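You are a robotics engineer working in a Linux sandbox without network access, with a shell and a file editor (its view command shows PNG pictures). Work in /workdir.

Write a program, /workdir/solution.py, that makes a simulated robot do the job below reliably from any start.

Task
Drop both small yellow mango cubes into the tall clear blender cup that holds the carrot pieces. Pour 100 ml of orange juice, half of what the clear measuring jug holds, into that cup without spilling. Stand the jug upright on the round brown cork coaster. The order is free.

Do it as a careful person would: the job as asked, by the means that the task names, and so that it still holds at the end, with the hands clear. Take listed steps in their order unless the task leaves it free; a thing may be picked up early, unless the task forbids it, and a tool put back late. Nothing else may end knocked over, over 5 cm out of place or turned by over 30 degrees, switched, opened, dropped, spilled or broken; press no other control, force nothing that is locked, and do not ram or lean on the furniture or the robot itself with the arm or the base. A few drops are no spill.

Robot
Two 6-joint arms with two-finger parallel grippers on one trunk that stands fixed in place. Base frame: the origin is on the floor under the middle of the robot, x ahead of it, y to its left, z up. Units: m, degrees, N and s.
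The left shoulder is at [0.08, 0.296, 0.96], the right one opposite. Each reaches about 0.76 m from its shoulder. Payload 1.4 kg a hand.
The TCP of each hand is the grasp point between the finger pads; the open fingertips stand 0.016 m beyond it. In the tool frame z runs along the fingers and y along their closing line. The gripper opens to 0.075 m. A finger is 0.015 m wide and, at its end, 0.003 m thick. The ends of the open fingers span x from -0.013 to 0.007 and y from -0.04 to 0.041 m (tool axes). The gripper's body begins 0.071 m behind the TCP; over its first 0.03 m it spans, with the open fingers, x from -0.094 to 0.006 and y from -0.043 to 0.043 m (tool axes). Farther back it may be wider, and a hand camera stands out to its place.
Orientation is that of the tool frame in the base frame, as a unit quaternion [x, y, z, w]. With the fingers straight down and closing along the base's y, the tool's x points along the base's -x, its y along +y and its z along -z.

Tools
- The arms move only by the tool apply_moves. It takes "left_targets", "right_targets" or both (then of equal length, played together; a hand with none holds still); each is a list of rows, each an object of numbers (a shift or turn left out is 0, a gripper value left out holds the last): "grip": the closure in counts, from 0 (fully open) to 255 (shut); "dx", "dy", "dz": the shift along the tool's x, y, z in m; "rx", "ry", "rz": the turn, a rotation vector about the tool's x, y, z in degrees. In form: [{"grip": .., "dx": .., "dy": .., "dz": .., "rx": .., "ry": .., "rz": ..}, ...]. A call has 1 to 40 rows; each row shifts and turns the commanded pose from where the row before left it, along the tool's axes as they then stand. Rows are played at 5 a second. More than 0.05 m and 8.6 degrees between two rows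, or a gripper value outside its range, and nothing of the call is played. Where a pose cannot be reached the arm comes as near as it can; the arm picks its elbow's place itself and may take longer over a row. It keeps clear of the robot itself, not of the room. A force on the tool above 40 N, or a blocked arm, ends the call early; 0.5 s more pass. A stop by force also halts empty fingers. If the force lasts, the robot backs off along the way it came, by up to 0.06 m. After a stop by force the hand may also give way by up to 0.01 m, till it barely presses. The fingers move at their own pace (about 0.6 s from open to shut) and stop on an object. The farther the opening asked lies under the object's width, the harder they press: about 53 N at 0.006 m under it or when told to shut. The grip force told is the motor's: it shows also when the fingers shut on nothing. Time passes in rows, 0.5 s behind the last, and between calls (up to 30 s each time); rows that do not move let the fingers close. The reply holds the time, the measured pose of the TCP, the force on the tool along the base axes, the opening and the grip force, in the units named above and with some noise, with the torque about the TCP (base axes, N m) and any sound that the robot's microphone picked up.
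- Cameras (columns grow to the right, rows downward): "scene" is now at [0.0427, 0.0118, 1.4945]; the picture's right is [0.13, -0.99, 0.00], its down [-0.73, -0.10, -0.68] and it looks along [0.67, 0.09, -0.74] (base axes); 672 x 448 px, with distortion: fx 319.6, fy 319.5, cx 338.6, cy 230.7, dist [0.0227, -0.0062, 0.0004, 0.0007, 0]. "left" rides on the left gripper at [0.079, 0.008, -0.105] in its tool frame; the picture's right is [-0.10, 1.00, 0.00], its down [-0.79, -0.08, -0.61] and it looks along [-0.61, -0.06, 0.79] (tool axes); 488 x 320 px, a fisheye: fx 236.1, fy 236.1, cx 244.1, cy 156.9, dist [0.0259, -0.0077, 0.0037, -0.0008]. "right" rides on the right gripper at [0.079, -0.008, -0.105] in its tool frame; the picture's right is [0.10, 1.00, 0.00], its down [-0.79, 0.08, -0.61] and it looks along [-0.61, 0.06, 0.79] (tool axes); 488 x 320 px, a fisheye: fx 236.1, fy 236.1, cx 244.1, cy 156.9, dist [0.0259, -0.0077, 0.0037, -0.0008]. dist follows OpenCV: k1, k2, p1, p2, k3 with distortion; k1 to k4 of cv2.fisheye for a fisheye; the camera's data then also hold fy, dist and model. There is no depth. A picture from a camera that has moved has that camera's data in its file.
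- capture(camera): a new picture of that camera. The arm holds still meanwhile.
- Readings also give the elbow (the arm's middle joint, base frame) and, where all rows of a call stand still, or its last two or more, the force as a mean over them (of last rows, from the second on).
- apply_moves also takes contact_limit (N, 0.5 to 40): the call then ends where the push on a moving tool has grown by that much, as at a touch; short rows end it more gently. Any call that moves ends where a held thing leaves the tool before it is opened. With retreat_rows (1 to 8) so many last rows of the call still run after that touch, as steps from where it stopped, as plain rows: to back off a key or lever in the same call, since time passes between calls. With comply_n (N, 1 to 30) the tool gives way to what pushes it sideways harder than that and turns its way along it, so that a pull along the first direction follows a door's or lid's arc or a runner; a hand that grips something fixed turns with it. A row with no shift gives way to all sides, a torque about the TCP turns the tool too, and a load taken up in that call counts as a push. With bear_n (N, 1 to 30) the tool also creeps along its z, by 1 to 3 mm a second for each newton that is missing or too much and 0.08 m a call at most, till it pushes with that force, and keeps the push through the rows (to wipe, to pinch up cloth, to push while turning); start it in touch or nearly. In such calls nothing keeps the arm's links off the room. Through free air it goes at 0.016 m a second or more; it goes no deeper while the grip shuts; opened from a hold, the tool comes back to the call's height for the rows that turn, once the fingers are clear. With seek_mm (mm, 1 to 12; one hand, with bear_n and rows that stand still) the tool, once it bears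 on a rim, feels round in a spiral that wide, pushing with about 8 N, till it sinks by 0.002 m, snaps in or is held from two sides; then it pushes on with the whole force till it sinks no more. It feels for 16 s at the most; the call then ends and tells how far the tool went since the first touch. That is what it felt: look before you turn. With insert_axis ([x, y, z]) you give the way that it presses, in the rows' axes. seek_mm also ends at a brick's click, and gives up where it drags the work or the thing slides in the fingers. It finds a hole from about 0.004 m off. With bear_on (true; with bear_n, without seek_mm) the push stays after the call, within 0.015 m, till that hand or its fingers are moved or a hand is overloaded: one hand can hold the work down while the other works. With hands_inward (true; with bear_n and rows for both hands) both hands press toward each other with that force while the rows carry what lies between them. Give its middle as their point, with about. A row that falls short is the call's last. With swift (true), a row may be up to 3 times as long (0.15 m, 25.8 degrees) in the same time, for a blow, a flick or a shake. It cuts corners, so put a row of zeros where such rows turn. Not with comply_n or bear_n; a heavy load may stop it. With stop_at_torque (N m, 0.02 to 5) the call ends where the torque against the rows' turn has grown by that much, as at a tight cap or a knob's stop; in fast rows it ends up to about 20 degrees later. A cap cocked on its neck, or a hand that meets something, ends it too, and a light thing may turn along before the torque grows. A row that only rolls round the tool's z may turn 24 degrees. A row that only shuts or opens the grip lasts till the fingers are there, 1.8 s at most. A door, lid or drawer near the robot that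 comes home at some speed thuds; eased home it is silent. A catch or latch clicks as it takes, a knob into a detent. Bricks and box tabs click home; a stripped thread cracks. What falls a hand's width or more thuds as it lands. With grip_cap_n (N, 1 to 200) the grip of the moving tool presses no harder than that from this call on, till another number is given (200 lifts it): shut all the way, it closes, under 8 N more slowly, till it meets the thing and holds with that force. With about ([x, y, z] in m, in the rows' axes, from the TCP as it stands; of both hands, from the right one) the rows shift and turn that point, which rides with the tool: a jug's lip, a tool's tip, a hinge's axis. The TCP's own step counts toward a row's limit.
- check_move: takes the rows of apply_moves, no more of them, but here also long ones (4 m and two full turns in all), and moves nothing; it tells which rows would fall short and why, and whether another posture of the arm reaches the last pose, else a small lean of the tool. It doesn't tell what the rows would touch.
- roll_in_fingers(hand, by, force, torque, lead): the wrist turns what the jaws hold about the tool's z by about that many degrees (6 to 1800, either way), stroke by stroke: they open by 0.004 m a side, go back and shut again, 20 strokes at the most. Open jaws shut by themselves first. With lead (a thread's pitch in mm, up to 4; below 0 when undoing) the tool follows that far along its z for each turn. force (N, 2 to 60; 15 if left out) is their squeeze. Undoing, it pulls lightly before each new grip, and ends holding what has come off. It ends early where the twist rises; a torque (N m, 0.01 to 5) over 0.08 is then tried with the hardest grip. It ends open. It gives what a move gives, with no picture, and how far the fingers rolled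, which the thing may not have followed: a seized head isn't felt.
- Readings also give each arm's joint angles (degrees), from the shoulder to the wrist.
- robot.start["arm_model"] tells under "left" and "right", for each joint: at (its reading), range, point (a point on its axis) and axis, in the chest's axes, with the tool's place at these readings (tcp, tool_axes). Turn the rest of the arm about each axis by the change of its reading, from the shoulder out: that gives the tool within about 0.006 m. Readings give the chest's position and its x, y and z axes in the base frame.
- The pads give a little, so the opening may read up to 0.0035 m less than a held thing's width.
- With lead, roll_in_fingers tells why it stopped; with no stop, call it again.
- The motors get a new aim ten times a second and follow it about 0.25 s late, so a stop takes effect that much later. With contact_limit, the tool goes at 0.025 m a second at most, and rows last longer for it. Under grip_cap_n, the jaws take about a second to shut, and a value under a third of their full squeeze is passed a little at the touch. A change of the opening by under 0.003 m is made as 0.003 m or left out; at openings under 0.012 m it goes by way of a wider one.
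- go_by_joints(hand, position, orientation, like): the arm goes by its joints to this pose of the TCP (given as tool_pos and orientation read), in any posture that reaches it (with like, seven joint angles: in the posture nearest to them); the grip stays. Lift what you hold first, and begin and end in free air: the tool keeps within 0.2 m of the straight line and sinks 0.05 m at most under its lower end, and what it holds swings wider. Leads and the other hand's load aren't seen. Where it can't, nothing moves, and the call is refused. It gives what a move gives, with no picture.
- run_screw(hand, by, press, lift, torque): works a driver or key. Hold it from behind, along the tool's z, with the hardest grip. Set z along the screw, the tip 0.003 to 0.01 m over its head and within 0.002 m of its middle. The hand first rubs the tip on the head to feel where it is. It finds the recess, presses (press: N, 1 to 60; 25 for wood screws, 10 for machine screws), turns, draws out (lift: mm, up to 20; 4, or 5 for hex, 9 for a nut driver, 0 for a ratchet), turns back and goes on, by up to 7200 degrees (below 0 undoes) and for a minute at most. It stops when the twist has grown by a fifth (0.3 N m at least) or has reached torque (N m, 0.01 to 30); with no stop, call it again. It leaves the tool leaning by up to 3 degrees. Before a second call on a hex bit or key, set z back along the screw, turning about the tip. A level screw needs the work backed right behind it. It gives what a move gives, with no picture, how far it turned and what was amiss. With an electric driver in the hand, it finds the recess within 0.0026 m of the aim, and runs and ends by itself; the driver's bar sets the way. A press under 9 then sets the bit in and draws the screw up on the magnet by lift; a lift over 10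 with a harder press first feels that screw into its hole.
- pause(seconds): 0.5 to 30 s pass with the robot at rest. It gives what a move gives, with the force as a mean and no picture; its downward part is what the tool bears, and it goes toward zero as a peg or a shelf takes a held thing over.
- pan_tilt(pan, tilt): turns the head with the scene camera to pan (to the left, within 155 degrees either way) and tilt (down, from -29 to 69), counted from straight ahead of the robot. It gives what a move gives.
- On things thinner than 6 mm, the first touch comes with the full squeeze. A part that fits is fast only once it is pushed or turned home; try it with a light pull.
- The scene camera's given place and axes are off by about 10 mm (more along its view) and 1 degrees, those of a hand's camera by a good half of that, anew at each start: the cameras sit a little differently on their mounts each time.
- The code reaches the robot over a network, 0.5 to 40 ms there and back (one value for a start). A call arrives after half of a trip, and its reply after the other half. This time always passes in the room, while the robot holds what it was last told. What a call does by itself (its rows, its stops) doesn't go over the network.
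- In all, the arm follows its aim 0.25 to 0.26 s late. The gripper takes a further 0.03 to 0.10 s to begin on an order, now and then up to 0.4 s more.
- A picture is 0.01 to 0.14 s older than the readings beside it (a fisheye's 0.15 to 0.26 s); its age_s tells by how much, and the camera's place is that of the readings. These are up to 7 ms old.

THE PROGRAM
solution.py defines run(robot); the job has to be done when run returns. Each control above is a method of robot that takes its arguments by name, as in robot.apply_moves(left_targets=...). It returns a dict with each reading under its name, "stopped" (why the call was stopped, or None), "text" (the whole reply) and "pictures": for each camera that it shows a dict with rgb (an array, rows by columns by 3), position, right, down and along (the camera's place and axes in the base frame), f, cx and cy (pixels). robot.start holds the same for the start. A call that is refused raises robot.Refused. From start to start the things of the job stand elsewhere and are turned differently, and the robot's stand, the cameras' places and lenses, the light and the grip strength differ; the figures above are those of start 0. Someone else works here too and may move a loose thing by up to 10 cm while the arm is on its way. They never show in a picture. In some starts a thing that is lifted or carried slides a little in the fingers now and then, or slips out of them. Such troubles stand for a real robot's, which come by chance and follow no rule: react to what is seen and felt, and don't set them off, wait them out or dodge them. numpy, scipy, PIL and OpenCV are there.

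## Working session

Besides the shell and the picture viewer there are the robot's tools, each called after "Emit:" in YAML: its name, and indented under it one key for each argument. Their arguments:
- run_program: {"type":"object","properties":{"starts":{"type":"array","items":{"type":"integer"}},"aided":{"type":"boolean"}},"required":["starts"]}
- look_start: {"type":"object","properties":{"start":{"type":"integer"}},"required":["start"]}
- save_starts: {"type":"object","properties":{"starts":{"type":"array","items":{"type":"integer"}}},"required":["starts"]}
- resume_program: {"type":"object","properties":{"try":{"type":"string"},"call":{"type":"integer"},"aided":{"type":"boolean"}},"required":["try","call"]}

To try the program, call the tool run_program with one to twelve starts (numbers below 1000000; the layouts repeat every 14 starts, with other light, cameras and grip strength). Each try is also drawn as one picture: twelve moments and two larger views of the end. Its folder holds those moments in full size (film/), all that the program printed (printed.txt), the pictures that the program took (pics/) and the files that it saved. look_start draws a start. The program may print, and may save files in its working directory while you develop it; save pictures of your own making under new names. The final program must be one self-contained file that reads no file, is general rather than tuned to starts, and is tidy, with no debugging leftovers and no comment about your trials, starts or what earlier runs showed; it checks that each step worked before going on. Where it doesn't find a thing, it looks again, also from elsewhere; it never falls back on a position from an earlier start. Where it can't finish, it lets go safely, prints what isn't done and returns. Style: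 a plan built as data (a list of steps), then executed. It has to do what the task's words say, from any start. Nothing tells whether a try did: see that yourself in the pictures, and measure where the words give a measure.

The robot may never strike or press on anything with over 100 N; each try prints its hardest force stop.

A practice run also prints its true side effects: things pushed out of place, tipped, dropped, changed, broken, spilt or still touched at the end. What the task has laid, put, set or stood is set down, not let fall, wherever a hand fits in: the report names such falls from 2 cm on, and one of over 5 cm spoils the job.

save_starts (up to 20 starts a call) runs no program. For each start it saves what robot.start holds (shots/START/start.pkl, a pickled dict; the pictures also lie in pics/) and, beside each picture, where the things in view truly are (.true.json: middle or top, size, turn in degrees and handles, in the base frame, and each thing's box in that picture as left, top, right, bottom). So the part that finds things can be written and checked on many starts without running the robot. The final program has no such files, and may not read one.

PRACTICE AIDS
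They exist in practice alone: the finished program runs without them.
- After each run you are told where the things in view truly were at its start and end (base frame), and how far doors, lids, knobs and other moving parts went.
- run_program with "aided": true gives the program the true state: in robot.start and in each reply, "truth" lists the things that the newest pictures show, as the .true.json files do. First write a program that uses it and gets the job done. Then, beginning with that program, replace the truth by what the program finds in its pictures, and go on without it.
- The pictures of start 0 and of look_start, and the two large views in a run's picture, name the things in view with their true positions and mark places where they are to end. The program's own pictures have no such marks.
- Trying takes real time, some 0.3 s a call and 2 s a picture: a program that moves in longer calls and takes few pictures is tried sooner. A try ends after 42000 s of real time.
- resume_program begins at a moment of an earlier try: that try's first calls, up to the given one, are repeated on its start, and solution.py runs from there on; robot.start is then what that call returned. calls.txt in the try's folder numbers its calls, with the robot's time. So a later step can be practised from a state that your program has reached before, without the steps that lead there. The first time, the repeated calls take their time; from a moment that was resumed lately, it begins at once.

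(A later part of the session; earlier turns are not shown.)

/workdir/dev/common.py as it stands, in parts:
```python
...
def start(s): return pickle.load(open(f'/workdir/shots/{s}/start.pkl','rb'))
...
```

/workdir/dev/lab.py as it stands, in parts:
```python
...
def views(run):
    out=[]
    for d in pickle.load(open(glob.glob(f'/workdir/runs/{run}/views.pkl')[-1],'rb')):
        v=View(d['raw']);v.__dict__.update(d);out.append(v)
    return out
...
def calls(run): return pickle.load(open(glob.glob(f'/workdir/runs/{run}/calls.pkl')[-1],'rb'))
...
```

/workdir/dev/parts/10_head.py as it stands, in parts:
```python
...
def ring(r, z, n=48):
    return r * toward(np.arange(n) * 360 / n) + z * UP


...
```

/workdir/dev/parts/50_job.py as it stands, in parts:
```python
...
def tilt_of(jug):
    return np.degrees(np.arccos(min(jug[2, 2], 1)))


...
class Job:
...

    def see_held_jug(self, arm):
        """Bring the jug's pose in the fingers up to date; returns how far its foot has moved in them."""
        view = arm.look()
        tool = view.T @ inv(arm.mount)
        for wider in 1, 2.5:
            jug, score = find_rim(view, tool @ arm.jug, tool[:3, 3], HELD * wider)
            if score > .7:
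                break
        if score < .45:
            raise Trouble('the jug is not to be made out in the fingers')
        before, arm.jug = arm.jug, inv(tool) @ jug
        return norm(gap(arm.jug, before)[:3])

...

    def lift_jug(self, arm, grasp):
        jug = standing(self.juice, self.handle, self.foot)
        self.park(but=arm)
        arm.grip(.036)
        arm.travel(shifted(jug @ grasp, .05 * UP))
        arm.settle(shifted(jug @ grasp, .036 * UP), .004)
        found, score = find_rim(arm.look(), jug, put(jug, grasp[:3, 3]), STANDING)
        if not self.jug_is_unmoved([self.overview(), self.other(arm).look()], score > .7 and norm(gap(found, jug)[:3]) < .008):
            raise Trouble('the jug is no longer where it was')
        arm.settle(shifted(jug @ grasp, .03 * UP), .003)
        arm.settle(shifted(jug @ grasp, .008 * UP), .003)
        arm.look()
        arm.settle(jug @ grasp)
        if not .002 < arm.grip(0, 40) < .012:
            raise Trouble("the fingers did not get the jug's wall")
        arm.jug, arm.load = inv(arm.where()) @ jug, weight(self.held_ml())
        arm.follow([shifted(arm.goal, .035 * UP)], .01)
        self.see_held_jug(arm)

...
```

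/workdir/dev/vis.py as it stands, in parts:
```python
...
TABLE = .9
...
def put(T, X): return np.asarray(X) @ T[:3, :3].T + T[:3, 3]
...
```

```bash
cd /workdir/dev; cat parts/30_find.py; cat ed.py short.sh lips.py gf.py; cat mk5.py; ls /workdir /workdir/runs* | tail -50
```

```text
# ---------------------------------------------------------------- finding things

CUP_SHAPE = [(.001, .026), (.025, .0327), (.06, .0388), (.165, .0408), (.1914, .04)]    # tinted part: height, radius
CUP_POINTS = np.concatenate([ring(r, z) for z, r in CUP_SHAPE])
SCALE = [(z, np.arange(-111, -100, 2.5)) for z in (.0525, .081, .1085)]        # the jug's red marks: height, azimuths
SCALE += [(z, np.r_[-111:-94:2.5, -91.5:end]) for z, end in ((.037, -77), (.067, -77), (.095, -77), (.1215, -68))]
MARKS = np.concatenate([(jug_r(z) + .002) * toward(azimuths) + z * UP for z, azimuths in SCALE])
RIM = (jug_r(JUG_H) + .001) * toward(np.arange(-156, 157, 3.)) + JUG_H * UP
HELD = np.array([.001, .0015, .006, .09, .03, .03, .06])        # spreads for find_rim
STANDING = np.array([.004, .002, .001, .003, .003, .003, .04])
BLOCK = np.array([[side * x, y, z] for side in (1, -1)      # a mango piece: two sides slope up to a ridge along y
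                  for x, y, z in ((9.8, 9.1, -8.7), (9.8, -9.1, -8.7), (3, 7, 6.3), (3, -7.3, 10))]) / 1000
ROUNDING = .0015                                            # how far its rounded edges stand out from those corners
IN_REACH = (GRID[..., 0] < .86) & (np.abs(GRID[..., 1]) < .7)


def summits(score, count, apart):
    """The highest separate peaks of a plan image, as counter points."""
    score, found = score * IN_REACH, []
    while len(found) < count and score.max() > 0:
        found.append(GRID.reshape(-1, 3)[score.argmax()])
        score = score * (norm(GRID - found[-1], axis=-1) > apart)
    return found


def disc_mean(image, outer, inner=0.):
    n = int(outer / CELL)
    r = np.hypot(*np.mgrid[-n:n + 1, -n:n + 1]) * CELL
    kernel = ((r <= outer) & (r >= inner)).astype(np.float32)
    return cv2.filter2D(image.astype(np.float32), -1, kernel / kernel.sum())


def juice_ml(level, up=UP):
    """What the jug holds under a level; the level is measured along up, given in the jug's frame."""
    z = JUG_FLOOR + (np.arange(2000) + .5) / 2000 * (JUG_H - JUG_FLOOR)
    c = np.clip((level - z * up[2]) / (norm(up[:2]) + 1e-4) / jug_r(z), -1, 1)
    return 1e6 * (JUG_H - JUG_FLOOR) * np.mean(jug_r(z) ** 2 * (np.arccos(-c) + c * np.sqrt(1 - c * c)))


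def juice_level(ml, up=UP):
    return brentq(lambda level: juice_ml(level, up) - ml, -.16, .16)


def juice_points(level, up=UP):
    """The wetted part of the wall, in the jug's frame."""
    foot, top = ring(jug_r(JUG_FLOOR), JUG_FLOOR, 120), ring(jug_r(JUG_H), JUG_H, 120)
    wet = (level - foot @ up) / ((top - foot) @ up)
    keep = wet >= min(0, np.sort(wet)[-9])
    foot, rise = foot[keep], ((top - foot) * np.clip(wet, 0, 1)[:, None])[keep]
    return np.concatenate([foot + k * rise for k in (0, .25, .5, .75, 1)])


def standing_juice(x, foot=TABLE):
    return np.r_[ring(jug_r(JUG_FLOOR), JUG_FLOOR), ring(jug_r(x[2]), x[2])] + at(x, foot)


def juicy(view):
    """Warmth, with the glare of a lamp on the juice counted in."""
    glare = ndimage.binary_opening(view.rgb.min(2) > 215, np.ones((4, 4)))
    return np.maximum(view.warm, .65 * blur(glare.astype(np.float32), .8))


def fit_juice(views, guess, foot=TABLE, reaches=(8, 4, 2.5)):
    return fit_outline([(v, juicy(v)) for v in views], lambda x: standing_juice(x, foot), guess, [.04] * 3, reaches)


def fit_coaster(views, guess, reaches=(8, 4, 2.5)):
    disc = np.r_[ring(COASTER_R, TABLE + .001), ring(COASTER_R, TABLE + COASTER_H)]
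    x, seen = fit_outline([(v, v.warm) for v in views], lambda y: disc * [y[2], y[2], 1] + at(y, 0), at(guess, 1),
                          [.04, .04, .007], reaches)
    return x[:2], seen


def find_discs(view):
    """The juice in the standing jug as (x, y, level), and the coaster's middle; None for what doesn't show."""
    tan = view.plan(((juicy(view) > .25) & (np.abs(view.tint + .02) < .07)).astype(np.float32), TABLE + .012)
    grey = np.log(view.rgb.mean(2) + 20)
    rough = np.abs(blur(grey, .6) - blur(grey, 1.8))
    juice = coaster = None
    for p in summits(disc_mean(tan, .054) - disc_mean(tan, .08, .064) - .25, 6, .07):
        inside, around = (view.pixels(np.r_[ring(r, .01), ring(r + .015, .01)] + p) for r in (.015, .085))
        roughness = np.median(sample(rough, inside)) / (np.median(sample(rough, around)) + 1e-4)
        if np.percentile(sample(view.warm, inside), 60) - roughness > .37:
            x, seen = fit_juice([view], at(p, .025))
            if juice is None and seen > .55 and .006 < x[2] < .07:
                juice = x
        else:
            x, seen = fit_coaster([view], p)
            if coaster is None and seen > .5 and np.median(sample(view.tint, inside)) < 0:
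                coaster = x
    return juice, coaster


def mark_contrast(view, points, up):
    """How well a red stroke, narrow along up, shows at these points: from -1 to 1."""
    tint = blur(view.tint, .5)
    on, over, under = (sample(tint, view.pixels(points + k * up)) for k in (0, .0055, -.0055))
    calm = np.exp(-((over - under) / .05) ** 2) * (1 - sample(view.hidden, view.pixels(points)))
    return np.tanh((on - (over + under) / 2) / .04) * calm


def find_handle(views, place, foot=TABLE):
    """The way the jug's handle points, read off its scale, and by how much that beats any other way."""
    yaws, sizes = np.arange(0, 360, 1.), np.arange(.96, 1.06, .015)
    points = np.array([MARKS @ spin(UP, yaw).T for yaw in yaws])
    outward = points * [1, 1, 0] / norm(points[..., :2], axis=-1, keepdims=True)
    points, score = sizes[:, None, None, None] * points + at(place, foot), 0
    for view in views:
        ray = points - view.T[:3, 3]
        facing = np.abs((ray * outward).sum(-1)) / norm(ray[..., :2], axis=-1)
        score = score + (mark_contrast(view, points, UP) * np.minimum(1.5 * facing, 1)).mean(-1)
    score = ndimage.gaussian_filter1d(score, 1.5, mode='wrap').max(0)
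    best = yaws[score.argmax()]
    return wrap(best), score.max() - score[np.abs(wrap(yaws - best)) > 45].max()


def find_rim(view, guess, grip, spread):
    """The jug's pose near a guess, from its rim and scale seen close up; and how well they show.

    The spread tells how far it may have shifted (out, along, up) and turned at the grip, and turned on its own axis.
    """
    light, up = np.log(view.rgb[..., 0] + 10), guess[:3, 2]
    out = grip - guess[:3, 3] - up * (up @ (grip - guess[:3, 3]))
    axes = np.array([out / norm(out), np.cross(up, out) / norm(out), up])
    dice = np.random.default_rng(0)

    def poses(x):
        x = x * spread
        lean = Rotation.from_rotvec(x[:, 3:6] @ axes).as_matrix()
        R = lean @ guess[:3, :3] @ Rotation.from_rotvec(x[:, 6:] * UP).as_matrix()
        return R, grip + x[:, :3] @ axes + lean @ (guess[:3, 3] - grip)

    def rate(x, soft):
        R, origin = poses(x)
        rim, marks = (points @ R.transpose(0, 2, 1) + origin[:, None] for points in (RIM, MARKS))
        over, under = (view.pixels(rim + k * R[:, None, :, 2]) for k in (.0007 * soft, -.0007 * soft))
        step = sum(np.tanh((sample(image, over) - sample(image, under)) / size)
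                   for image, size in ((blur(light, .7 * soft), .06), (blur(view.tint, .7 * soft), .008)))
        step = step * (1 - sample(view.hidden, over)) * (1 - sample(view.hidden, under))
        return step.mean(1) + mark_contrast(view, marks, R[:, None, :, 2]).mean(1)

    crowd = np.r_[dice.normal(size=(1500, 7)), .25 * dice.normal(size=(300, 7))]
    for soft in np.maximum(np.geomspace(5, .7, 32), 1.2):
        best = crowd[np.argsort(.006 * (crowd ** 2).sum(1) - rate(crowd, soft))[:30]]
        a, b, c = best[dice.integers(30, size=(3, 220))]
        crowd = np.r_[best, a + .5 * (b - c) + .01 * dice.normal(size=a.shape)]
    (R,), (origin,) = poses(best[:1])
    return pose(R, origin), rate(best[:1], 1.2)[0]


def measure_juice(view, jug, ml):
    """From the outline of the juice in a held jug: the ml, how far the jug is off its place, and the share seen."""
    middle = put(jug, .05 * UP)

    def moved(x):
        R = rot(x[4:])
        return pose(R @ jug[:3, :3], middle + x[1:4] + R @ (jug[:3, 3] - middle))

    def shape(x):
        return put(moved(x), juice_points(x[0], moved(x)[2, :3]))

    orange = blur(view.rgb[..., 0] - view.rgb[..., 2], .6) / 150
    x, seen = fit_outline([(view, orange)], shape, [juice_level(ml, jug[2, :3])] + [0] * 6,
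                          np.repeat([.02, .004, .008], [1, 3, 3]), (14, 7, 3, 2.5))
    return juice_ml(x[0], moved(x)[2, :3]), x[1:4], seen


def fit_cup(views, guess, reaches=(8, 4, 2.5)):
    sights = [(v, np.clip(blur(v.tint, .7), 0, .06)) for v in views]
    x, seen = fit_outline(sights, lambda y: CUP_POINTS * [y[2], y[2], 1] + at(y, TABLE), at(guess, 1),
                          [.04] * 3, reaches, .004)
    return x[:2], seen


def find_cup(view):
    """The middle of the purple-tinted cup with carrot in its foot, or None."""
    purple = ((view.tint > .018) & (view.hidden == 0)).astype(np.float32)
    glass = purple * (view.warm < .2)
    carrot = ((view.tint > .05) & (view.warm > .4)).astype(np.float32)
    score = disc_mean(view.plan(carrot, TABLE + .04), .024) * disc_mean(view.plan(purple, TABLE + .01), .024)
    score *= disc_mean(view.plan(glass, TABLE + .15), .04)
    score *= 1 - disc_mean(view.plan(purple, TABLE + .01), .06, .04)
    fits = [fit_cup([view], p) for p in summits(score - .05, 3, .08)]
    return next((x for x, seen in fits if seen > .4), None)


def mango_coloured(view):
    return ndimage.binary_opening((view.tint < -.07) & (view.warm > .5), np.ones((2, 2)))


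def yellow_blobs(view):
    """Patches of mango colour: the direction to each one's middle, and the angle that it spans."""
    r, g, b = np.moveaxis(view.rgb, 2, 0)
    yellow, blobs = mango_coloured(view), []
    for outline in cv2.findContours(yellow.astype(np.uint8), cv2.RETR_EXTERNAL, cv2.CHAIN_APPROX_SIMPLE)[0]:
        patch = cv2.fillConvexPoly(np.zeros(yellow.shape, np.uint8), cv2.convexHull(outline), 1) > 0
        own = patch & yellow
        if own.sum() >= max(12, .7 * patch.sum()) and np.median((g - b)[own] / np.maximum(r - b, 1)[own]) < .76:
            middle = np.argwhere(patch).mean(0)[::-1]
            ray, right, down = view.rays([middle, middle + [1, 0], middle + [0, 1]])
            blobs.append((view.T[:3, :3] @ ray, np.sqrt(patch.sum() * norm(np.cross(right - ray, down - ray)))))
    return blobs


def find_cubes(view):
    """The middles of cube-sized patches, taken to lie as high as the board; the likeliest first."""
    eye, found = view.T[:3, 3], []
    for ray, angle in yellow_blobs(view):
        far = (BOARD + CUBE / 2 - eye[2]) / min(ray[2], -1e-3)
        if .6 < angle * far / CUBE < 1.6 and IN_REACH[cell(eye + far * ray)]:
            found.append((abs(angle * far - 1.1 * CUBE), eye + far * ray))
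    return [p for _, p in sorted(found, key=lambda item: item[0])]


def sight_cube(view, guess, within):
    """The planes (normal, offset) through the camera that graze a cube-sized yellow patch near a guess, or None."""
    _, g, b = np.moveaxis(blur(view.rgb, .6), 2, 0)
    yellow = np.minimum((g - b) / (g + b + 20), .45) * (view.tint < .1)
    mask = ndimage.binary_opening((yellow > .29) & (view.tint < .05), np.ones((3, 3)))
    scale = view.f[0] / norm(guess - view.T[:3, 3])
    size, uv = CUBE * scale * CELL, np.moveaxis(np.indices(mask.shape)[::-1], 0, -1)
    score = disc_mean(mask, .55 * size) - disc_mean(mask, 1.1 * size, .75 * size)
    score *= norm(uv - view.pixels(guess), axis=-1) < within * scale
    if score.max() < .5:
        return None
    middle = uv.reshape(-1, 2)[score.argmax()]
    patches = ndimage.label(mask & (norm(uv - middle, axis=-1) < .8 * CUBE * scale))[0]
    edge = find_edges(view, yellow, uv[patches == np.bincount(patches[patches > 0]).argmax()], 3, .015)[0]
    if len(edge) < 40:
        return None
    out = toward(np.arange(0, 360, 7.5))[:, :2]
    edge, along = edge[(edge @ out.T).argmax(0)], out[:, ::-1] * [-1, 1]
    normals = np.cross(view.rays(edge + along), view.rays(edge - along)) @ view.T[:3, :3].T
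    normals /= norm(normals, axis=1)[:, None]
    return np.c_[normals, normals @ view.T[:3, 3]]


def fit_block(planes, eye, guess):
    """The pose of the piece that these planes graze and that lies on the ray from eye to guess; and the mean miss."""
    faces = [np.eye(3)] + [spin(axis, way * tilt) for axis, tilt in (([0, 1, 0], 112), ([1, 0, 0], 96)) for way in (1, -1)]
    stands = np.array([spin(UP, yaw) @ R for R in faces for yaw in range(0, 360, 5)])
    corners, ray = BLOCK @ stands.transpose(0, 2, 1), (guess - eye) / norm(guess - eye)
    across, low = np.eye(3) - np.outer(ray, ray), corners[..., 2].min(1) - ROUNDING
    rows = np.r_[np.c_[planes[:, :3], np.ones(len(planes))], np.c_[across, np.zeros(3)], [[0, 0, 0, 1], [0, 0, 1, 0]]]
    offsets = np.c_[planes[:, 3] - (corners @ planes[:, :3].T).max(1), np.tile([*across @ eye, ROUNDING], (len(low), 1))]
    weight, rest = np.r_[np.ones(len(planes)), 2.5, 2.5, 2.5, 3, .1], BOARD
    for _ in range(3):
        wanted = np.c_[offsets, rest - low]
        fits = wanted * weight @ np.linalg.pinv(rows * weight[:, None]).T
        off = np.abs(wanted - fits @ rows.T)[:, :len(planes)]
        best = (np.minimum(off, .0015).mean(1) * np.where(stands[:, 2, 2] > .9, 1, 1.2)).argmin()
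        foot = fits[best, 2] + low[best]
        rest = min((TABLE, BOARD), key=lambda z: abs(z - foot))
        weight[:len(planes)], weight[-1] = 1 / np.hypot(1, off[best] / .0015), 3 if abs(rest - foot) < .007 else .1
    middle = fits[best, :3]
    return pose(stands[best], middle), off[best].mean() + .1 * norm(across @ (middle - eye))


def cell(X):
    """The plan's indices of points."""
    ij = np.round((X[..., :2] - GRID[0, 0, :2]) / CELL).astype(int)
    return tuple(np.moveaxis(np.clip(ij, 0, np.array(GRID.shape[:2]) - 1), -1, 0))


def sub(p,a,b):
    import glob; p=glob.glob('/workdir/dev/parts/'+p+'*')[0] if p[0].isdigit() else p
    s=open(p).read(); assert a in s,(p,a); open(p,'w').write(s.replace(a,b))
def between(p,a,b,new):
    import glob; p=glob.glob('/workdir/dev/parts/'+p+'*')[0] if p[0].isdigit() else p
    s=open(p).read(); i=s.index(a); j=s.index(b,i+1) if b else len(s); open(p,'w').write(s[:i]+new+s[j:])
#!/bin/bash
# short view of a dev log
for r in "$@"; do echo "== $r"; grep -v "find_handle  2\|place \|find_rim\|jug_is_unmoved True\|grip [a-z]* 0.036\|survey\|fit_block" /workdir/runs/$r/out.txt | awk '/measure_juice/{printf "%s%s@%s ", (m?"":$1" ml: "), $3, gensub(/.*tilt ([0-9.]+).*/,"\\1",1); m=1; next} {if(m) print ""; m=0; print substr($0,1,140)} END{if(m) print ""}'; done
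from lab import *
import os
ims=[]
for d in sorted(sum([glob.glob(f'/workdir/runs/{p}') for p in sys.argv[1:]],[])):
    run=os.path.basename(d)
    if not os.path.exists(d+'/views.pkl'): continue
    raw=pickle.load(open(d+'/views.pkl','rb'))
    W=[v for v in raw if v['tag']=='wedge'];t=np.array([tilt_of(v['jug']) for v in W]);
    if len(t)<3: continue
    top=t.argmax()
    out=[]
    for v in W:
        J=v['jug'];way=bearing(J[:3,2]);out.append(spin(UP,-way)@(put(J,LIP)+v['off']*[0,0,1]-at(v['cup'],1.09))*1e3)
    out=np.array(out)
    msg=(run,'way %4.0f'%way,'steps',top-1,'of',len(W),'pour',out[2:top+1].mean(0),'min z %.0f'%out[:,2].min())
    S=[v for v in raw if v['tag']=='survey']
    a,b=[View(v['raw']) for v in (S[0],S[-1])];a.T=b.T=S[0]['T']
    g=np.mgrid[.16:-.16:-.00135,.16:-.16:-.00135];P=np.stack([g[0],g[1],0*g[0]],-1)+at(W[0]['cup'],TABLE)
    df=sample(blur(b.warm-a.warm,.7),b.pixels(P))
    bg=ndimage.median_filter(df,21);ok=np.ones(df.shape,bool)
    for X in [CUP_POINTS*[1.25,1.25,1.03]+at(W[0]['cup'],TABLE-.004)]+[np.r_[ring(.075,TABLE),ring(.08,TABLE+.15)]+at(j,0) for j in [find_discs(b)[0]] if j is not None]:
        m=cv2.fillConvexPoly(np.zeros(b.warm.shape,np.float32),cv2.convexHull(b.pixels(X).astype(np.int32)),1);ok&=sample(m,b.pixels(P))==0
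    ok&=sample(ndimage.maximum_filter(np.abs(a.warm),5),b.pixels(P))<.25
    print(*msg,'stain %.1f'%((df-bg)*((df-bg)>.04)*ok).sum(),'area %.2f'%ok.mean())
    im=np.ascontiguousarray(np.dstack([np.clip(60+df*900,0,255)]*3).astype(np.uint8));c=len(im)//2
    cv2.arrowedLine(im,(c,c),(int(c-40*np.sin(np.radians(way))),int(c-40*np.cos(np.radians(way)))),(255,0,0),1);cv2.putText(im,run,(3,12),0,.4,(0,255,0));ims.append(im)
save(tile(ims,6),'z')
from lab import *
for run in sys.argv[1:]:
  for side in ('left','right'):
    last=None;out=[]
    for c in calls(run):
        if side+'_opening' in c and .001<c[side+'_opening']<.012:
            x=(c[side+'_opening'],c[side+'_finger_force'])
            if last is None or abs(x[0]-last[0])>.00025 or abs(x[1]-last[1])>3: out.append(f"#{c['n']} t{c['clock']} {x[0]*1e3:.1f}mm {x[1]}N"); last=x
        elif side+'_opening' in c: last=None
    print(run,side,'; '.join(out))
import sys,pickle
C={c['n']:c for c in pickle.load(open('/workdir/runs/011_start5/calls.pkl','rb'))}
cap,split,cycles=float(sys.argv[1]),int(sys.argv[2]),sys.argv[3]
pre=sys.argv[4] if len(sys.argv)>4 else '[]'
carry=[{k:v/split for k,v in r.items()} for r in C[83]['kw']['left_targets'] for _ in range(split)]
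open('/workdir/solution.py','w').write(f'''
import time, numpy as np
from scipy.spatial.transform import Rotation
def run(robot):
    def go(rows, **k):
        r = robot.apply_moves(left_targets=rows, **k)
        j = [o for o in r.get('truth') or [] if o['name'] == 'measuring jug']
        print(r['clock'], r['left_opening'], r['left_finger_force'], (r['stopped'] or '')[:18], j and ((1e3 * Rotation.from_quat(r['left_orientation']).inv().apply(np.array(j[0]['centre']) - r['left_tool_pos'])).round().tolist(), j[0]['yaw'], j[0]['tilt']))
        assert not r['stopped']
    if {pre}: go({pre})
    go([{{'grip': 244}}, {{'grip': 255}}], grip_cap_n={cap})
    go({C[81]['kw']['left_targets']!r})
    time.sleep(1.3)
    base = {carry!r}
    for k in {cycles}:
        rows = [{{n: v / k for n, v in r.items()}} for r in base for _ in range(k)]
        go(rows)
        go([{{n: -v for n, v in r.items()}} for r in rows[::-1]])
    raise SystemError('test only')
''')
shots
solution.py
start0

/workdir/runs:
002_start10
002_start2
003_start2
004_start2
005_start2
006_start0
006_start13
006_start3
006_start7
007_start1
007_start11
007_start9
008_start0
008_start10
008_start2
009_start1
009_start4
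009_start6
009_start9
010_start3
010_start5
010_start7
010_start8
010_start9
011_start11
011_start12
011_start13
011_start17
011_start21
011_start5
012_start13
013_start13
014_start20
014_start22
014_start23
014_start24
014_start28
014_start29
014_start30
014_start32
015_start5
016_start5
017_start5
018_start5
019_start5
```

```bash
cd /workdir/dev; python gf.py 008_start0 008_start10 008_start2 009_start1 014_start30 014_start23 | cut -c1-600; python - <<'E'
from lab import *
for run in ['008_start0','008_start10','008_start2','009_start1','009_start4','010_start3','014_start30','014_start32']:
    for c in calls(run):
        kw=c['kw']
        for side in ('left','right'):
            rows=kw.get(side+'_targets')
            if rows and rows[0].get('grip',0)>200 and kw.get('grip_cap_n')!=10:
                print(run,c['n'],side,rows[0],kw.get('grip_cap_n'),c[side+'_opening'],c[side+'_finger_force'])
E
cat lab.py
```

```text
008_start0 left #28 t40.8 7.7mm 34.4N
008_start0 right #89 t149.2 7.9mm 35.5N; #127 t224.2 7.5mm 33.8N
008_start10 left #29 t41.8 7.8mm 34.6N
008_start10 right #64 t100.7 7.3mm 14.9N; #76 t120.4 6.9mm 12.2N
008_start2 left #32 t46.0 7.4mm 17.7N; #34 t49.1 7.1mm 16.9N
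008_start2 right #67 t105.3 7.7mm 36.0N; #69 t108.8 7.0mm 32.3N; #151 t264.3 4.9mm 58.0N; #153 t274.4 4.2mm 58.3N
009_start1 left #31 t41.8 7.3mm 38.1N; #32 t44.1 7.0mm 38.2N
009_start1 right 
008_start0 28 left {'grip': 255} 15 0.0077 34.4
008_start0 29 left {'grip': 255} 200 0.0077 35.0
008_start0 89 right {'grip': 255} 15 0.0079 35.5
008_start0 90 right {'grip': 255} 200 0.0079 35.9
008_start10 29 left {'grip': 255} 15 0.0078 34.6
008_start10 30 left {'grip': 255} 200 0.0078 35.0
008_start10 64 right {'grip': 255} 15 0.0073 14.9
008_start10 65 right {'grip': 255} 200 0.0073 14.8
008_start2 32 left {'grip': 255} 15 0.0074 17.7
008_start2 33 left {'grip': 255} 200 0.0074 17.6
008_start2 67 right {'grip': 255} 15 0.0077 36.0
008_start2 68 right {'grip': 255} 200 0.0077 36.4
009_start1 31 left {'grip': 255} 40 0.0073 38.1
009_start4 32 left {'grip': 255} 40 0.0094 34.5
009_start4 69 right {'grip': 255} 40 0.0094 35.3
009_start4 106 right {'grip': 255} 40 0.0082 41.0
010_start3 32 left {'grip': 255} 40 0.0073 42.1
import glob,pickle,json,time,sys
for f in sorted(glob.glob('/workdir/dev/parts/*.py')): exec(compile(open(f).read(),f,'exec'))
from common import tile,save,start,truth,thing
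from vis import zoom
np.set_printoptions(precision=1,suppress=True,linewidth=170)
U6=np.array([1e3]*3+[57.3]*3)
def views(run):
    out=[]
    for d in pickle.load(open(glob.glob(f'/workdir/runs/{run}/views.pkl')[-1],'rb')):
        v=View(d['raw']);v.__dict__.update(d);out.append(v)
    return out
def show(v,k=1):
    im=np.clip(v.rgb,0,255).astype(np.uint8);im=np.ascontiguousarray(im[::-1,::-1] if v.fisheye else cv2.resize(im,(480,320),interpolation=cv2.INTER_AREA))
    if k!=1: im=cv2.resize(im,None,fx=k,fy=k,interpolation=cv2.INTER_AREA)
    cv2.putText(im,f'{v.call} {v.tag}',(3,12),0,.4,(0,255,0));return im
def calls(run): return pickle.load(open(glob.glob(f'/workdir/runs/{run}/calls.pkl')[-1],'rb'))
BOX=np.array(list(itertools.product((-1,1),repeat=3)))
def edges(B): return np.concatenate([np.linspace(B[i],B[j],8) for i in range(8) for j in range(i) if bin(i^j).count('1')==1])
def commands(run,s,side):
    st=start(s);k=Kinematics(st,side);T=pose(Rotation.from_quat(st[side+'_orientation']).as_matrix(),st[side+'_tool_pos']);out=[]
    for c in calls(run):
        rows=c['kw'].get(side+'_targets')
        if rows:
            Q=[]
            for r in rows:
                d=np.array([r.get(n,0) for n in ('dx','dy','dz','rx','ry','rz')]);T=T@pose(rot(np.radians(d[3:])),d[:3]);Q.append(k.solve(T)[0])
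            M=pose(Rotation.from_quat(c[side+'_orientation']).as_matrix(),c[side+'_tool_pos'])
            out.append((c,np.degrees(Q),np.degrees(k.solve(M)[0]),T,M))
    return outTraceback (most recent call last):
  File "/workdir/dev/gf.py", line 5, in <module>
    for c in calls(run):
             ~~~~~^^^^^
  File "/workdir/dev/lab.py", line 16, in calls
    def calls(run): return pickle.load(open(glob.glob(f'/workdir/runs/{run}/calls.pkl')[-1],'rb'))
                                            ~~~~~~~~~~~~~~~~~~~~~~~~~~~~~~~~~~~~~~~~~~~^^^^
IndexError: list index out of range
Traceback (most recent call last):
  File "<stdin>", line 3, in <module>
  File "/workdir/dev/lab.py", line 16, in calls
    def calls(run): return pickle.load(open(glob.glob(f'/workdir/runs/{run}/calls.pkl')[-1],'rb'))
                                            ~~~~~~~~~~~~~~~~~~~~~~~~~~~~~~~~~~~~~~~~~~~^^^^
IndexError: list index out of range
```

```bash
cd /workdir; dev/short.sh 014_start23 014_start22; grep measure_juice runs/014_start23/out.txt | cut -c1-120;  grep measure_juice runs/014_start28/out.txt | cut -c1-120
```

```text
== 014_start23
#13 cube_grasp right heading 30 pitch 54 tip z 926.8
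#16 cube_grasp right heading 35 pitch 54 tip z 926.9
#25 grip right 0 4 -> 0.019 6.4 [-0.2  0.1  1.1 -0.  -0.1  0.1]
#30 cup_is_unmoved  True [526.3  -2.7] [-1.9  1. ] 0.20 [-0.7  0. ] 0.64
#36 cube_grasp right heading 0 pitch 60 tip z 926.8
#38 cube_grasp right heading -50 pitch 50 tip z 926.1
#43 grip right 0 4 -> 0.0206 5.9 [ 0.9  0.7 -1.2  0.  -0.4  0.2]
#48 cup_is_unmoved  True [526.6  -2.5] [-1.6  1. ] 0.24 [-0.1  0.1] 0.68
#61 find_handle  3 39 lead 0.27 [539.5 163.   32.8] 217.4 ml 
#61 plan_lifts left az 65.0 side 1 pours False [492. 208. 900.] -30
#76 grip left 0 40 -> 0.0074 46.7 [ 0.5 -2.   1.8 -0.8 -0.8 -0.1]
#88 stand_jug [492. 208. 900.] t 137.5
#96 find_handle  3 -25 lead 0.48 [487.6 209.6  32.3] 213.5 ml 
#96 plan_lifts left az -27.0 side -1 pours True [ 400.5 -175.8  906. ] -120
#108 grip left 0 40 -> 0.0077 38.5 [ 0.1  1.3 -1.1 -0.  -0.1  0.2]
#110 pour_way 0.78 60 [ 152.6 -190.4 1085. ]
#116 cup_is_unmoved  True [523.4  -2.1] [1.1 1.2] 0.65
#121 cup_is_unmoved  True [525.9  -2.1] [0.9 1. ] 0.72
#127 ml: 221.9@52.0 212.3@56.1 210.0@62.6 207.2@65.0 183.0@67.2 158.2@69.3 120.5@70.9 129.3@71.7 104.9@72.3 105.1@72.3 104.7@72.6 94.5@73.1 100.2@64.8 101.8@66.4 
#162 plan_lifts left az -32.6 side -1 pours False [ 400.5 -175.8  906. ] -110
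#174 stand_jug [ 400.5 -175.8  906. ] t 293.9
== 014_start22
#13 cube_grasp right heading 0 pitch 46 tip z 926.8
#16 cube_grasp right heading 10 pitch 46 tip z 926.1
#25 grip right 0 4 -> 0.0216 3.1 [-0.3 -0.6 -1.4 -0.   0.2  0.1]
#30 cup_is_unmoved  True [582.3 -45.8] [-5.  -2.5] 0.24 [-0.8  0.2] 0.68
#36 cube_grasp right heading 35 pitch 46 tip z 926.8
#38 cube_grasp right heading 15 pitch 48 tip z 926.1
#47 grip right 0 4 -> 0.0224 3.3 [-1.2  3.6 -2.2  0.4  0.1  0.4]
#52 cup_is_unmoved  True [583.2 -45.9] [-6.5 -2.8] 0.21 [0.  0.2] 0.70
#65 find_handle  3 110 lead 0.77 [595.9 279.3  32.2] 212.4 ml 
#65 plan_lifts left az -27.0 side 1 pours False [436. 152. 900.] 100
#80 grip left 0 40 -> 0.007 48.1 [ 1.4 -0.8  3.9 -0.  -0.7 -0.4]
#93 stand_jug [436. 152. 900.] t 142
#101 find_handle  3 100 lead 0.68 [434.8 150.   32.2] 212.4 ml 
#101 plan_lifts right az 27.0 side 1 pours True [ 445.6 -299.6  906. ] 70
#115 grip right 0 40 -> 0.0078 43.5 [ 0.8 -1.   0.1  0.1 -0.4  0. ]
#117 pour_way 0.76 -60 [ 150.8  152.3 1085. ]
#122 cup_is_unmoved  True [581.7 -45.7] [-3.3  1.4] 0.79
#126 cup_is_unmoved  True [583.5 -45.8] [-2.2  1.5] 0.74
#130 ml: 209.1@53.9 204.8@57.2 199.4@63.0 193.1@65.1 157.8@67.4 133.5@69.1 112.8@70.3 106.7@70.6 106.2@70.7 102.3@71.3 101.6@71.3 98.5@71.9 97.3@72.0 106.0@63.8 99.8@65.8 
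#165 plan_lifts right az 22.3 side 1 pours False [ 445.6 -299.6  906. ] 70
#176 stand_jug [ 445.6 -299.6  906. ] t 294.8
#127 measure_juice  221.9 ml [1.3 3.7 2. ] 0.90 tilt 52.0 lip [ -9.8 -24.3  37.4] 
#131 measure_juice  212.3 ml [ 0.2  0.9 -0.2] 0.99 tilt 56.1 lip [-12.1 -22.7  30.3] 
#133 measure_juice  210.0 ml [1.2 1.2 1.1] 0.96 tilt 62.6 lip [-13.3 -19.3  32.7] 
#135 measure_juice  207.2 ml [2.4 1.7 1.4] 0.90 tilt 65.0 lip [-14.  -17.8  30.9] 
#137 measure_juice  183.0 ml [-1.3  0.9  1.3] 0.93 tilt 67.2 lip [-13.4 -17.2  29.1] 
#139 measure_juice  158.2 ml [1.2 1.8 1.3] 0.96 tilt 69.3 lip [-13.3 -18.3  29.7] 
#141 measure_juice  120.5 ml [-3.5  1.   1.5] 0.82 tilt 70.9 lip [-14.1 -18.   31.6] 
#143 measure_juice  129.3 ml [2.7 2.4 1.8] 0.91 tilt 71.7 lip [-14.9 -18.2  31.2] 
#145 measure_juice  104.9 ml [-4.2  0.5  2.2] 0.93 tilt 72.3 lip [-15.1 -18.8  31.8] 
#147 measure_juice  105.1 ml [-2.1  1.3  1.8] 0.94 tilt 72.3 lip [-14.2 -18.7  30.5] 
#149 measure_juice  104.7 ml [-0.5  1.5  1.9] 0.94 tilt 72.6 lip [-14.5 -18.8  29.9] 
#151 measure_juice  94.5 ml [-5.5  0.8  1.9] 0.93 tilt 73.1 lip [-14.3 -18.9  29.8] 
#154 measure_juice  100.2 ml [-0.3  3.6  0.4] 0.85 tilt 64.8 lip [ -9.6 -16.6  13.9] 
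#160 measure_juice  101.8 ml [ 1.1 -0.5  0.9] 0.93 tilt 66.4 lip [-11.  -18.8  23.1] 
#132 measure_juice  206.3 ml [3.8 2.  3.6] 0.97 tilt 53.0 lip [-14.8 -21.9  42.2] 
#136 measure_juice  214.6 ml [3.7 0.9 0.1] 0.93 tilt 57.2 lip [-10.3 -21.8  29.6] 
#138 measure_juice  208.2 ml [ 2.8  1.3 -0. ] 0.94 tilt 61.4 lip [ -9.5 -21.4  26. ] 
#140 measure_juice  188.0 ml [-3.4  1.8  0.6] 0.95 tilt 64.1 lip [ -9.3 -21.6  21.7] 
#142 measure_juice  183.4 ml [-0.4  1.8  0.6] 0.93 tilt 66.0 lip [ -9.  -20.3  20. ] 
#144 measure_juice  164.2 ml [-2.5  0.2  0.4] 0.89 tilt 68.4 lip [ -8.7 -21.2  21.5] 
#146 measure_juice  144.9 ml [-1.7  0.6 -0.1] 0.88 tilt 70.0 lip [ -9.1 -21.2  21.7] 
#148 measure_juice  126.2 ml [-3.3  0.8  0.2] 0.81 tilt 71.1 lip [ -9.4 -21.4  21.5] 
#150 measure_juice  113.9 ml [-4.5  0.8  0.1] 0.93 tilt 71.8 lip [ -8.7 -21.   21.5] 
#152 measure_juice  108.9 ml [-1.9  1.2 -0. ] 0.91 tilt 72.4 lip [ -9.3 -21.4  20.5] 
#154 measure_juice  109.8 ml [-1.5  0.9 -0.2] 0.90 tilt 72.5 lip [ -9.3 -20.8  20.5] 
#156 measure_juice  104.2 ml [-3.5  0.9 -0.2] 0.89 tilt 73.1 lip [-10.2 -21.4  20. ] 
#158 measure_juice  96.1 ml [-4.   0.8  0.1] 0.88 tilt 73.2 lip [ -9.8 -21.6  18.1] 
#161 measure_juice  98.9 ml [-0.6  3.7  0.1] 0.89 tilt 63.2 lip [  0.2 -23.1  10.3] 
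#166 measure_juice  91.4 ml [-1.8 -0.3  0.5] 0.84 tilt 66.4 lip [ -9.  -19.7  20.2] 
```

```bash
cd /workdir/dev; python lips.py '014_*' '011_*' '010_*' 2>&1 | tail -22; for r in 20 22 24 29 32; do grep measure_juice ../runs/014_start$r/out.txt | awk '{printf "%s@%s ", $3, gensub(/.*tilt ([0-9.]+).*/,"\\1",1)} END{print ""}'; done
```

```text
010_start3 way   42 steps 6 of 10 pour [-119.3   -1.6   20.4] min z 2 stain 0.0 area 0.55
010_start7 way  120 steps 4 of 8 pour [-115.7    2.8   31.8] min z 15 stain 0.0 area 0.55
010_start8 way  -60 steps 6 of 10 pour [-116.1    0.9   22.8] min z 2 stain 0.0 area 0.63
010_start9 way   48 steps 6 of 19 pour [-117.5   -0.9   20.8] min z 3 stain 0.5 area 0.63
011_start11 way  -60 steps 9 of 13 pour [-23.4  -2.6  32.4] min z 15 stain 63.2 area 0.69
011_start12 way  -42 steps 8 of 12 pour [-21.8  -1.3  20.2] min z 12 stain 11.6 area 0.33
011_start13 way  -48 steps 9 of 14 pour [-25.3  -4.9  32.5] min z 15 stain 287.3 area 0.66
011_start17 way  -78 steps 10 of 26 pour [-22.7   0.7  23.8] min z 16 stain 58.6 area 0.60
011_start21 way  132 steps 8 of 12 pour [-21.6   0.   23.3] min z 12 stain 33.8 area 0.32
011_start5 way   66 steps 8 of 22 pour [-23.9   2.   25. ] min z 10 stain 100.0 area 0.62
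014_start20 way   96 steps 10 of 14 pour [-25.1   3.3  22.2] min z 10 stain 10.0 area 0.33
014_start22 way  -60 steps 11 of 15 pour [-22.6  -4.   33.8] min z 17 stain 122.3 area 0.71
014_start23 way   60 steps 10 of 14 pour [-23.    3.   32.4] min z 14 stain 158.7 area 0.56
014_start24 way  -66 steps 8 of 27 pour [-23.6  -3.9  30.4] min z 13 stain 79.4 area 0.70
014_start28 way   66 steps 11 of 15 pour [-23.1  -0.4  21.3] min z 10 stain 35.3 area 0.38
014_start29 way   54 steps 9 of 13 pour [-23.4   3.9  26.9] min z 12 stain 91.3 area 0.53
014_start32 way -144 steps 8 of 12 pour [-22.4   0.6  24.6] min z 12 stain 126.0 area 0.64
217.0@54.0 218.8@56.8 221.4@61.1 219.1@64.2 207.9@66.4 176.3@69.1 145.2@70.9 124.3@71.8 120.3@71.9 107.6@72.7 106.8@72.7 103.1@73.1 92.8@62.2 100.2@67.0 
209.1@53.9 204.8@57.2 199.4@63.0 193.1@65.1 157.8@67.4 133.5@69.1 112.8@70.3 106.7@70.6 106.2@70.7 102.3@71.3 101.6@71.3 98.5@71.9 97.3@72.0 106.0@63.8 99.8@65.8 
205.0@53.7 210.6@57.7 199.5@62.8 200.2@65.1 160.9@67.6 135.4@68.9 124.0@70.0 112.1@71.0 107.5@71.3 100.2@71.5 109.8@63.6 109.1@65.7 101.0@68.6 100.2@69.2 110.5@63.7 112.7@65.2 106.7@68.3 102.1@69.0 102.4@69.0 105.1@69.0 102.9@69.3 104.5@69.5 101.7@69.7 102.4@69.8 99.5@70.1 100.9@63.7 105.1@66.4 
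209.9@51.8 207.7@57.3 202.3@62.3 199.9@64.9 174.2@67.0 146.4@69.4 122.2@70.7 118.4@71.2 104.7@71.9 101.3@72.1 93.1@72.6 96.1@64.1 97.2@66.6 
184.4@53.8 187.2@59.6 177.9@65.0 144.0@67.5 127.8@68.9 106.0@70.4 99.7@70.8 95.6@71.6 89.7@71.7 85.1@71.7 87.7@65.6 85.7@67.8 
```

```bash
cd /workdir/dev; cat > ../solution.py <<'E'
def run(robot):
    def go(tag, rows, **k):
        r = robot.apply_moves(left_targets=rows, **k)
        print(tag, r['clock'], r['left_opening'], r['left_finger_force'], (r['stopped'] or '')[:18])
    Z = {'dz': 0.}
    for cap in 7, 7, 5, 7:
        go('soft', [{'grip': 255}, Z], grip_cap_n=cap)
        go('firm', [{'grip': 255}, Z, Z], grip_cap_n=20)
        go('open', [{'grip': 150}, Z], grip_cap_n=200)
    for g in 238, 240, 242:
        go('pos%d' % g, [{'grip': g}, Z], grip_cap_n=200)
        go('open', [{'grip': 150}, Z], grip_cap_n=200)
    raise SystemError('test only')
E
sed -n 76,82p ../runs/011_start5/calls.txt | cut -c1-150; cat resume.py one.py
```

```text
76 117.7 s apply_moves
77 119.3 s apply_moves
78 119.3 s capture
79 120.9 s apply_moves
80 122.7 s apply_moves
81 125.2 s apply_moves
82 125.2 s capture

_run = run
def run(robot):
    r = robot.apply_moves(left_targets=[{'grip': 0}] * 6, right_targets=[{'grip': 0}] * 6)
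    pics = {s: robot.capture(camera=s)['pictures'][s] for s in ('left', 'right')}
    robot.start = {'arm_model': {'left': {'at': [0.15, 7.87, 0.0, 118.2, 53.51, 90.37, -0.19], 'range': [[-148.0, 173.0], [-88.0, 118.0], [0.0, 0.0], [2.0, 175.0], [-88.0, 88.0], [2.0, 178.0], [-118.0, 118.0]], 'point': [[0.06, 0.3, -0.0409], [0.08, 0.2999, 0.0], [0.08, 0.2999, 0.0], [0.1162, 0.2998, 0.2615], [0.3495, 0.2992, 0.1658], [0.3896, 0.2991, 0.0921], [0.3503, 0.2995, 0.0565]], 'axis': [[0.0, 0.0, -1.0], [0.0026, 1.0, 0.0], [0.0, 0.0, 0.0], [0.0026, 1.0, 0.0], [0.0026, 1.0, 0.0], [1.0, -0.0026, 0.0073], [-0.0073, -0.0064, 1.0]], 'slides': [False, False, False, False, False, False, False], 'tcp': [0.3073, 0.3006, -0.0748], 'tool_axes': [[-1.0, 0.006, -0.0072], [0.0059, 1.0, 0.0064], [0.0073, 0.0064, -1.0]]}, 'right': {'at': [-0.24, 7.97, 0.0, 118.36, 53.55, 90.34, -0.25], 'range': [[-148.0, 173.0], [-88.0, 118.0], [0.0, 0.0], [2.0, 175.0], [-88.0, 88.0], [2.0, 178.0], [-118.0, 118.0]], 'point': [[0.06, -0.3, -0.0409], [0.08, -0.3001, 0.0], [0.08, -0.3001, 0.0], [0.1166, -0.3002, 0.2614], [0.3495, -0.3012, 0.1646], [0.3892, -0.3014, 0.0907], [0.3498, -0.3014, 0.0553]], 'axis': [[0.0, 0.0, 1.0], [0.0042, 1.0, 0.0], [0.0, 0.0, 0.0], [0.0042, 1.0, 0.0], [0.0042, 1.0, 0.0], [-1.0, 0.0042, -0.002], [0.002, -0.0059, -1.0]], 'slides': [False, False, False, False, False, False, False], 'tcp': [0.306, -0.3022, -0.0757], 'tool_axes': [[-1.0, -0.0002, -0.002], [-0.0002, 1.0, -0.0059], [0.002, -0.0059, -1.0]]}}, **robot.start, **r, 'pictures': pics}
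    _run(robot)

_ji = Job.__init__
def _j(self, r): _ji(self, r); self.dropped = 1; self.slipped = True
Job.__init__ = _j
```

Emit:
resume_program:
  try: "011_start5"
  call: 79

```text
start 5: the program crashed; ended at 148 s after 18 calls; force stops 0; side effects: none; picture: runs/020_start5/film.png
truly, at the start (base frame, m): mango piece middle [0.641, -0.088, 0.933], turned 91.0 degrees; blender cup middle [0.58, 0.049, 0.995], turned -90.0 degrees; mango piece middle [0.643, -0.229, 0.932], turned 65.0 degrees; measuring jug middle [0.522, 0.27, 0.972], turned 25.0 degrees; coaster middle [0.476, -0.132, 0.903], turned 34.0 degrees; top island utensil unit drawer middle [0.602, 0.38, 0.78], slid to 0.0 (shut 0.0, open 0.475); right island crockery cupboard door middle [0.404, -0.319, 0.511], turned to 0.0 degrees (shut 0.0, open 108.0); second island utensil unit drawer middle [0.602, 0.38, 0.636], slid to 0.0 (shut 0.0, open 0.475); carrot piece middle [0.571, 0.054, 0.938], turned -39.0 degrees; carrot piece middle [0.572, 0.049, 0.915], turned 5.0 degrees; carrot piece middle [0.594, 0.053, 0.914], turned 5.0 degrees; carrot piece middle [0.573, 0.043, 0.961], turned -5.0 degrees; carrot piece middle [0.573, 0.036, 0.985], turned 64.0 degrees; carrot piece middle [0.598, 0.06, 0.964], turned 22.0 degrees; carrot piece middle [0.592, 0.034, 0.941], turned 12.0 degrees
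truly, at the end (base frame, m): mango piece middle [0.578, 0.069, 0.983], turned 46.0 degrees; blender cup middle [0.58, 0.049, 0.995], turned -90.0 degrees; mango piece middle [0.573, 0.074, 0.968], turned 64.0 degrees; measuring jug middle [0.519, 0.271, 0.972], turned 21.0 degrees; coaster middle [0.476, -0.132, 0.903], turned 34.0 degrees; top island utensil unit drawer middle [0.602, 0.38, 0.78], slid to 0.0 (shut 0.0, open 0.475); carrot piece middle [0.598, 0.06, 0.964], turned 22.0 degrees; carrot piece middle [0.571, 0.054, 0.938], turned -39.0 degrees; carrot piece middle [0.573, 0.043, 0.961], turned -5.0 degrees; carrot piece middle [0.573, 0.036, 0.985], turned 64.0 degrees; mango middle [0.779, 0.402, 0.926], turned -21.0 degrees; carrot piece middle [0.572, 0.049, 0.915], turned 5.0 degrees; carrot piece middle [0.594, 0.053, 0.914], turned 5.0 degrees; carrot piece middle [0.592, 0.034, 0.941], turned 12.0 degrees; second island utensil unit drawer middle [0.602, 0.38, 0.636], slid to 0.0 (shut 0.0, open 0.475); carrot middle [0.869, 0.116, 0.914], turned 164.0 degrees
truly, parts that move: top island utensil unit drawer slides from 0 (shut) to 475 (open) mm: 0 at the start, 0 to 0 on the way, 0 at the end; right island crockery cupboard door turns from 0 (shut) to 108 (open) degrees: 0 at the start, 0 to 0 on the way, 0 at the end; second island utensil unit drawer slides from 0 (shut) to 475 (open) mm: 0 at the start, 0 to 0 on the way, 0 at the end
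soft 123.7 0.0078 36.1 
firm 124.8 0.0078 35.7 
open 125.9 0.0308 0.0 
soft 128.4 0.0078 37.8 
firm 129.6 0.0078 37.6 
open 130.7 0.0308 0.0 
soft 133.0 0.0081 4.4 
firm 134.2 0.0076 37.5 
open 135.3 0.0305 0.0 
soft 137.6 0.0078 26.1 
firm 138.7 0.0078 26.3 
open 139.9 0.0308 0.0 
pos238 141.2 0.0078 41.7 
open 142.3 0.0308 0.0 
pos240 143.7 0.0078 40.9 
open 144.8 0.0308 0.1 
pos242 146.4 0.0078 30.0 
open 147.5 0.0308 0.1 
Traceback (most recent call last):
  File "solution.py", line 13, in run
    raise SystemError('test only')
SystemError: test only
```

```bash
cd /workdir/dev; python - <<'E'
from lab import *
import os
for d in sorted(glob.glob('/workdir/runs/01[14]_*')):
    run=os.path.basename(d)
    if not os.path.exists(d+'/views.pkl'): continue
    C={c['n']:c for c in calls(run)}
    out=[];last=None
    for v in pickle.load(open(d+'/views.pkl','rb')):
        if v['tag']=='held':
            a=C[v['call']]['at']
            if 'see_held_jug' in a and ('lift_jug' in a or 'stand_jug' in a and last!='S'):
                J=v['found'];low=put(J,ring(.049,0))[:,2].min()-TABLE
                out.append('%s %.0f/%.0f'%('L' if 'lift_jug' in a else 'S',low*1e3,tilt_of(J)))
            last='S' if 'stand_jug' in a else None
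    print(run,' '.join(out))
E
```

```text
011_start11 L 42/2 S 39/2
011_start12 L 25/2 S 38/1 L 44/3 S 35/1
011_start13 L 26/2 S 35/0 L 39/2 S 30/6
011_start17 L 30/2 S 36/0 L 40/1 S 37/1
011_start21 L 33/1 S 33/1
011_start5 L 27/3 L 29/2 S 37/1 L 36/3 S 25/5
014_start20 L 28/1 S 39/1 L 30/2 S 37/1
014_start22 L 20/3 S 38/1 L 44/2 S 41/2
014_start23 L 30/2 S 40/0 L 35/3 S 36/2
014_start24 L 26/2 S 33/4 L 36/1 S 39/2
014_start28 L 31/3 S 31/1 L 37/3 S 28/2
014_start29 L 28/4 S 35/1
014_start32 L 35/2 S 35/1 L 41/1 S 39/1
```

```bash
cd /workdir/dev; python - <<'E'
from lab import *
import os
out=[]
for d in sorted(glob.glob('/workdir/runs/0*')):
    run=os.path.basename(d)
    if not os.path.exists(d+'/calls.pkl'): continue
    C=calls(run)
    for p,c in zip(C,C[1:]):
        kw=c['kw']
        for side in ('left','right'):
            rows=kw.get(side+'_targets')
            if rows and rows[0].get('grip',0)>200 and kw.get('grip_cap_n',99)<9:
                out.append((c[side+'_finger_force'],round(c['clock']-p['clock'],1),kw['grip_cap_n'],c[side+'_opening']))
print(' '.join('%.1fN/%.1fs/c%d/%.0f;'%(a,b,c,d*1e3) for a,b,c,d in sorted(out)))
E
cat > ../solution.py <<'E'
def run(robot):
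    t = [robot.start['clock']]
    def go(rows, **k):
        r = robot.apply_moves(right_targets=rows, **k); t.append(r['clock'])
        return '%.1f/%.1f/%.0f' % (r['right_finger_force'], t[-1] - t[-2], r['right_opening'] * 1e3)
    Z = {'dz': 0.}
    for name, rows, cap in (('steps3', [{'grip': c} for c in (*range(156, 212, 11), 255)], 3), ('shut1', [{'grip': 255}], 1), ('shut2', [{'grip': 255}], 2)):
        out = []
        for _ in range(25):
            out.append(go(rows + [Z], grip_cap_n=cap))
            go([{'grip': 130}, Z], grip_cap_n=200)
        print(name, ' '.join(out))
    raise SystemError('test only')
E
```

```text
0.0N/3.5s/c3/4; 1.3N/3.8s/c3/16; 1.7N/3.3s/c3/21; 1.9N/3.1s/c3/23; 1.9N/3.3s/c3/19; 2.0N/3.2s/c3/23; 2.0N/3.3s/c3/20; 2.2N/3.4s/c3/20; 2.5N/2.5s/c4/21; 2.5N/3.5s/c3/18; 2.6N/3.3s/c3/19; 2.7N/2.5s/c4/22; 2.7N/3.1s/c3/22; 2.9N/3.1s/c3/20; 2.9N/3.3s/c3/19; 3.1N/2.5s/c4/22; 3.3N/2.6s/c4/22; 3.3N/3.4s/c3/20; 3.3N/3.5s/c3/20; 3.4N/3.3s/c3/20; 3.5N/2.7s/c4/19; 3.5N/3.3s/c3/20; 3.5N/3.8s/c3/14; 3.6N/2.7s/c4/18; 3.6N/3.3s/c3/20; 3.6N/3.3s/c3/20; 3.7N/3.3s/c3/19; 3.8N/2.7s/c4/22; 4.2N/3.3s/c3/21; 4.2N/3.3s/c3/22; 4.5N/3.3s/c3/21; 4.9N/3.3s/c3/19; 5.1N/3.1s/c3/21; 5.4N/4.0s/c3/17; 5.6N/3.3s/c3/20; 5.6N/3.3s/c3/20; 5.8N/2.5s/c4/21; 5.8N/3.3s/c3/21; 5.9N/2.5s/c4/21; 5.9N/3.6s/c3/16; 5.9N/4.1s/c3/19; 6.2N/3.4s/c3/21; 6.3N/3.1s/c3/20; 6.3N/4.1s/c3/0; 6.4N/2.5s/c4/22; 6.4N/2.8s/c4/19; 6.4N/3.1s/c3/21; 6.5N/3.4s/c3/20; 6.7N/2.8s/c4/19; 6.7N/2.8s/c4/21; 6.7N/3.4s/c3/21; 6.9N/2.8s/c4/18; 6.9N/3.5s/c3/18; 7.0N/3.3s/c3/20; 7.0N/3.3s/c3/20; 7.3N/3.6s/c3/17; 7.5N/3.3s/c3/20; 7.6N/3.4s/c3/19; 9.3N/4.2s/c3/0; 11.6N/3.1s/c3/21; 13.5N/4.2s/c3/0; 16.0N/3.1s/c4/19; 17.1N/3.1s/c3/20; 18.4N/4.3s/c3/0; 18.9N/4.5s/c3/0; 21.1N/4.2s/c3/0; 21.8N/3.1s/c3/20; 21.8N/3.4s/c3/18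; 28.8N/4.4s/c3/0;
```

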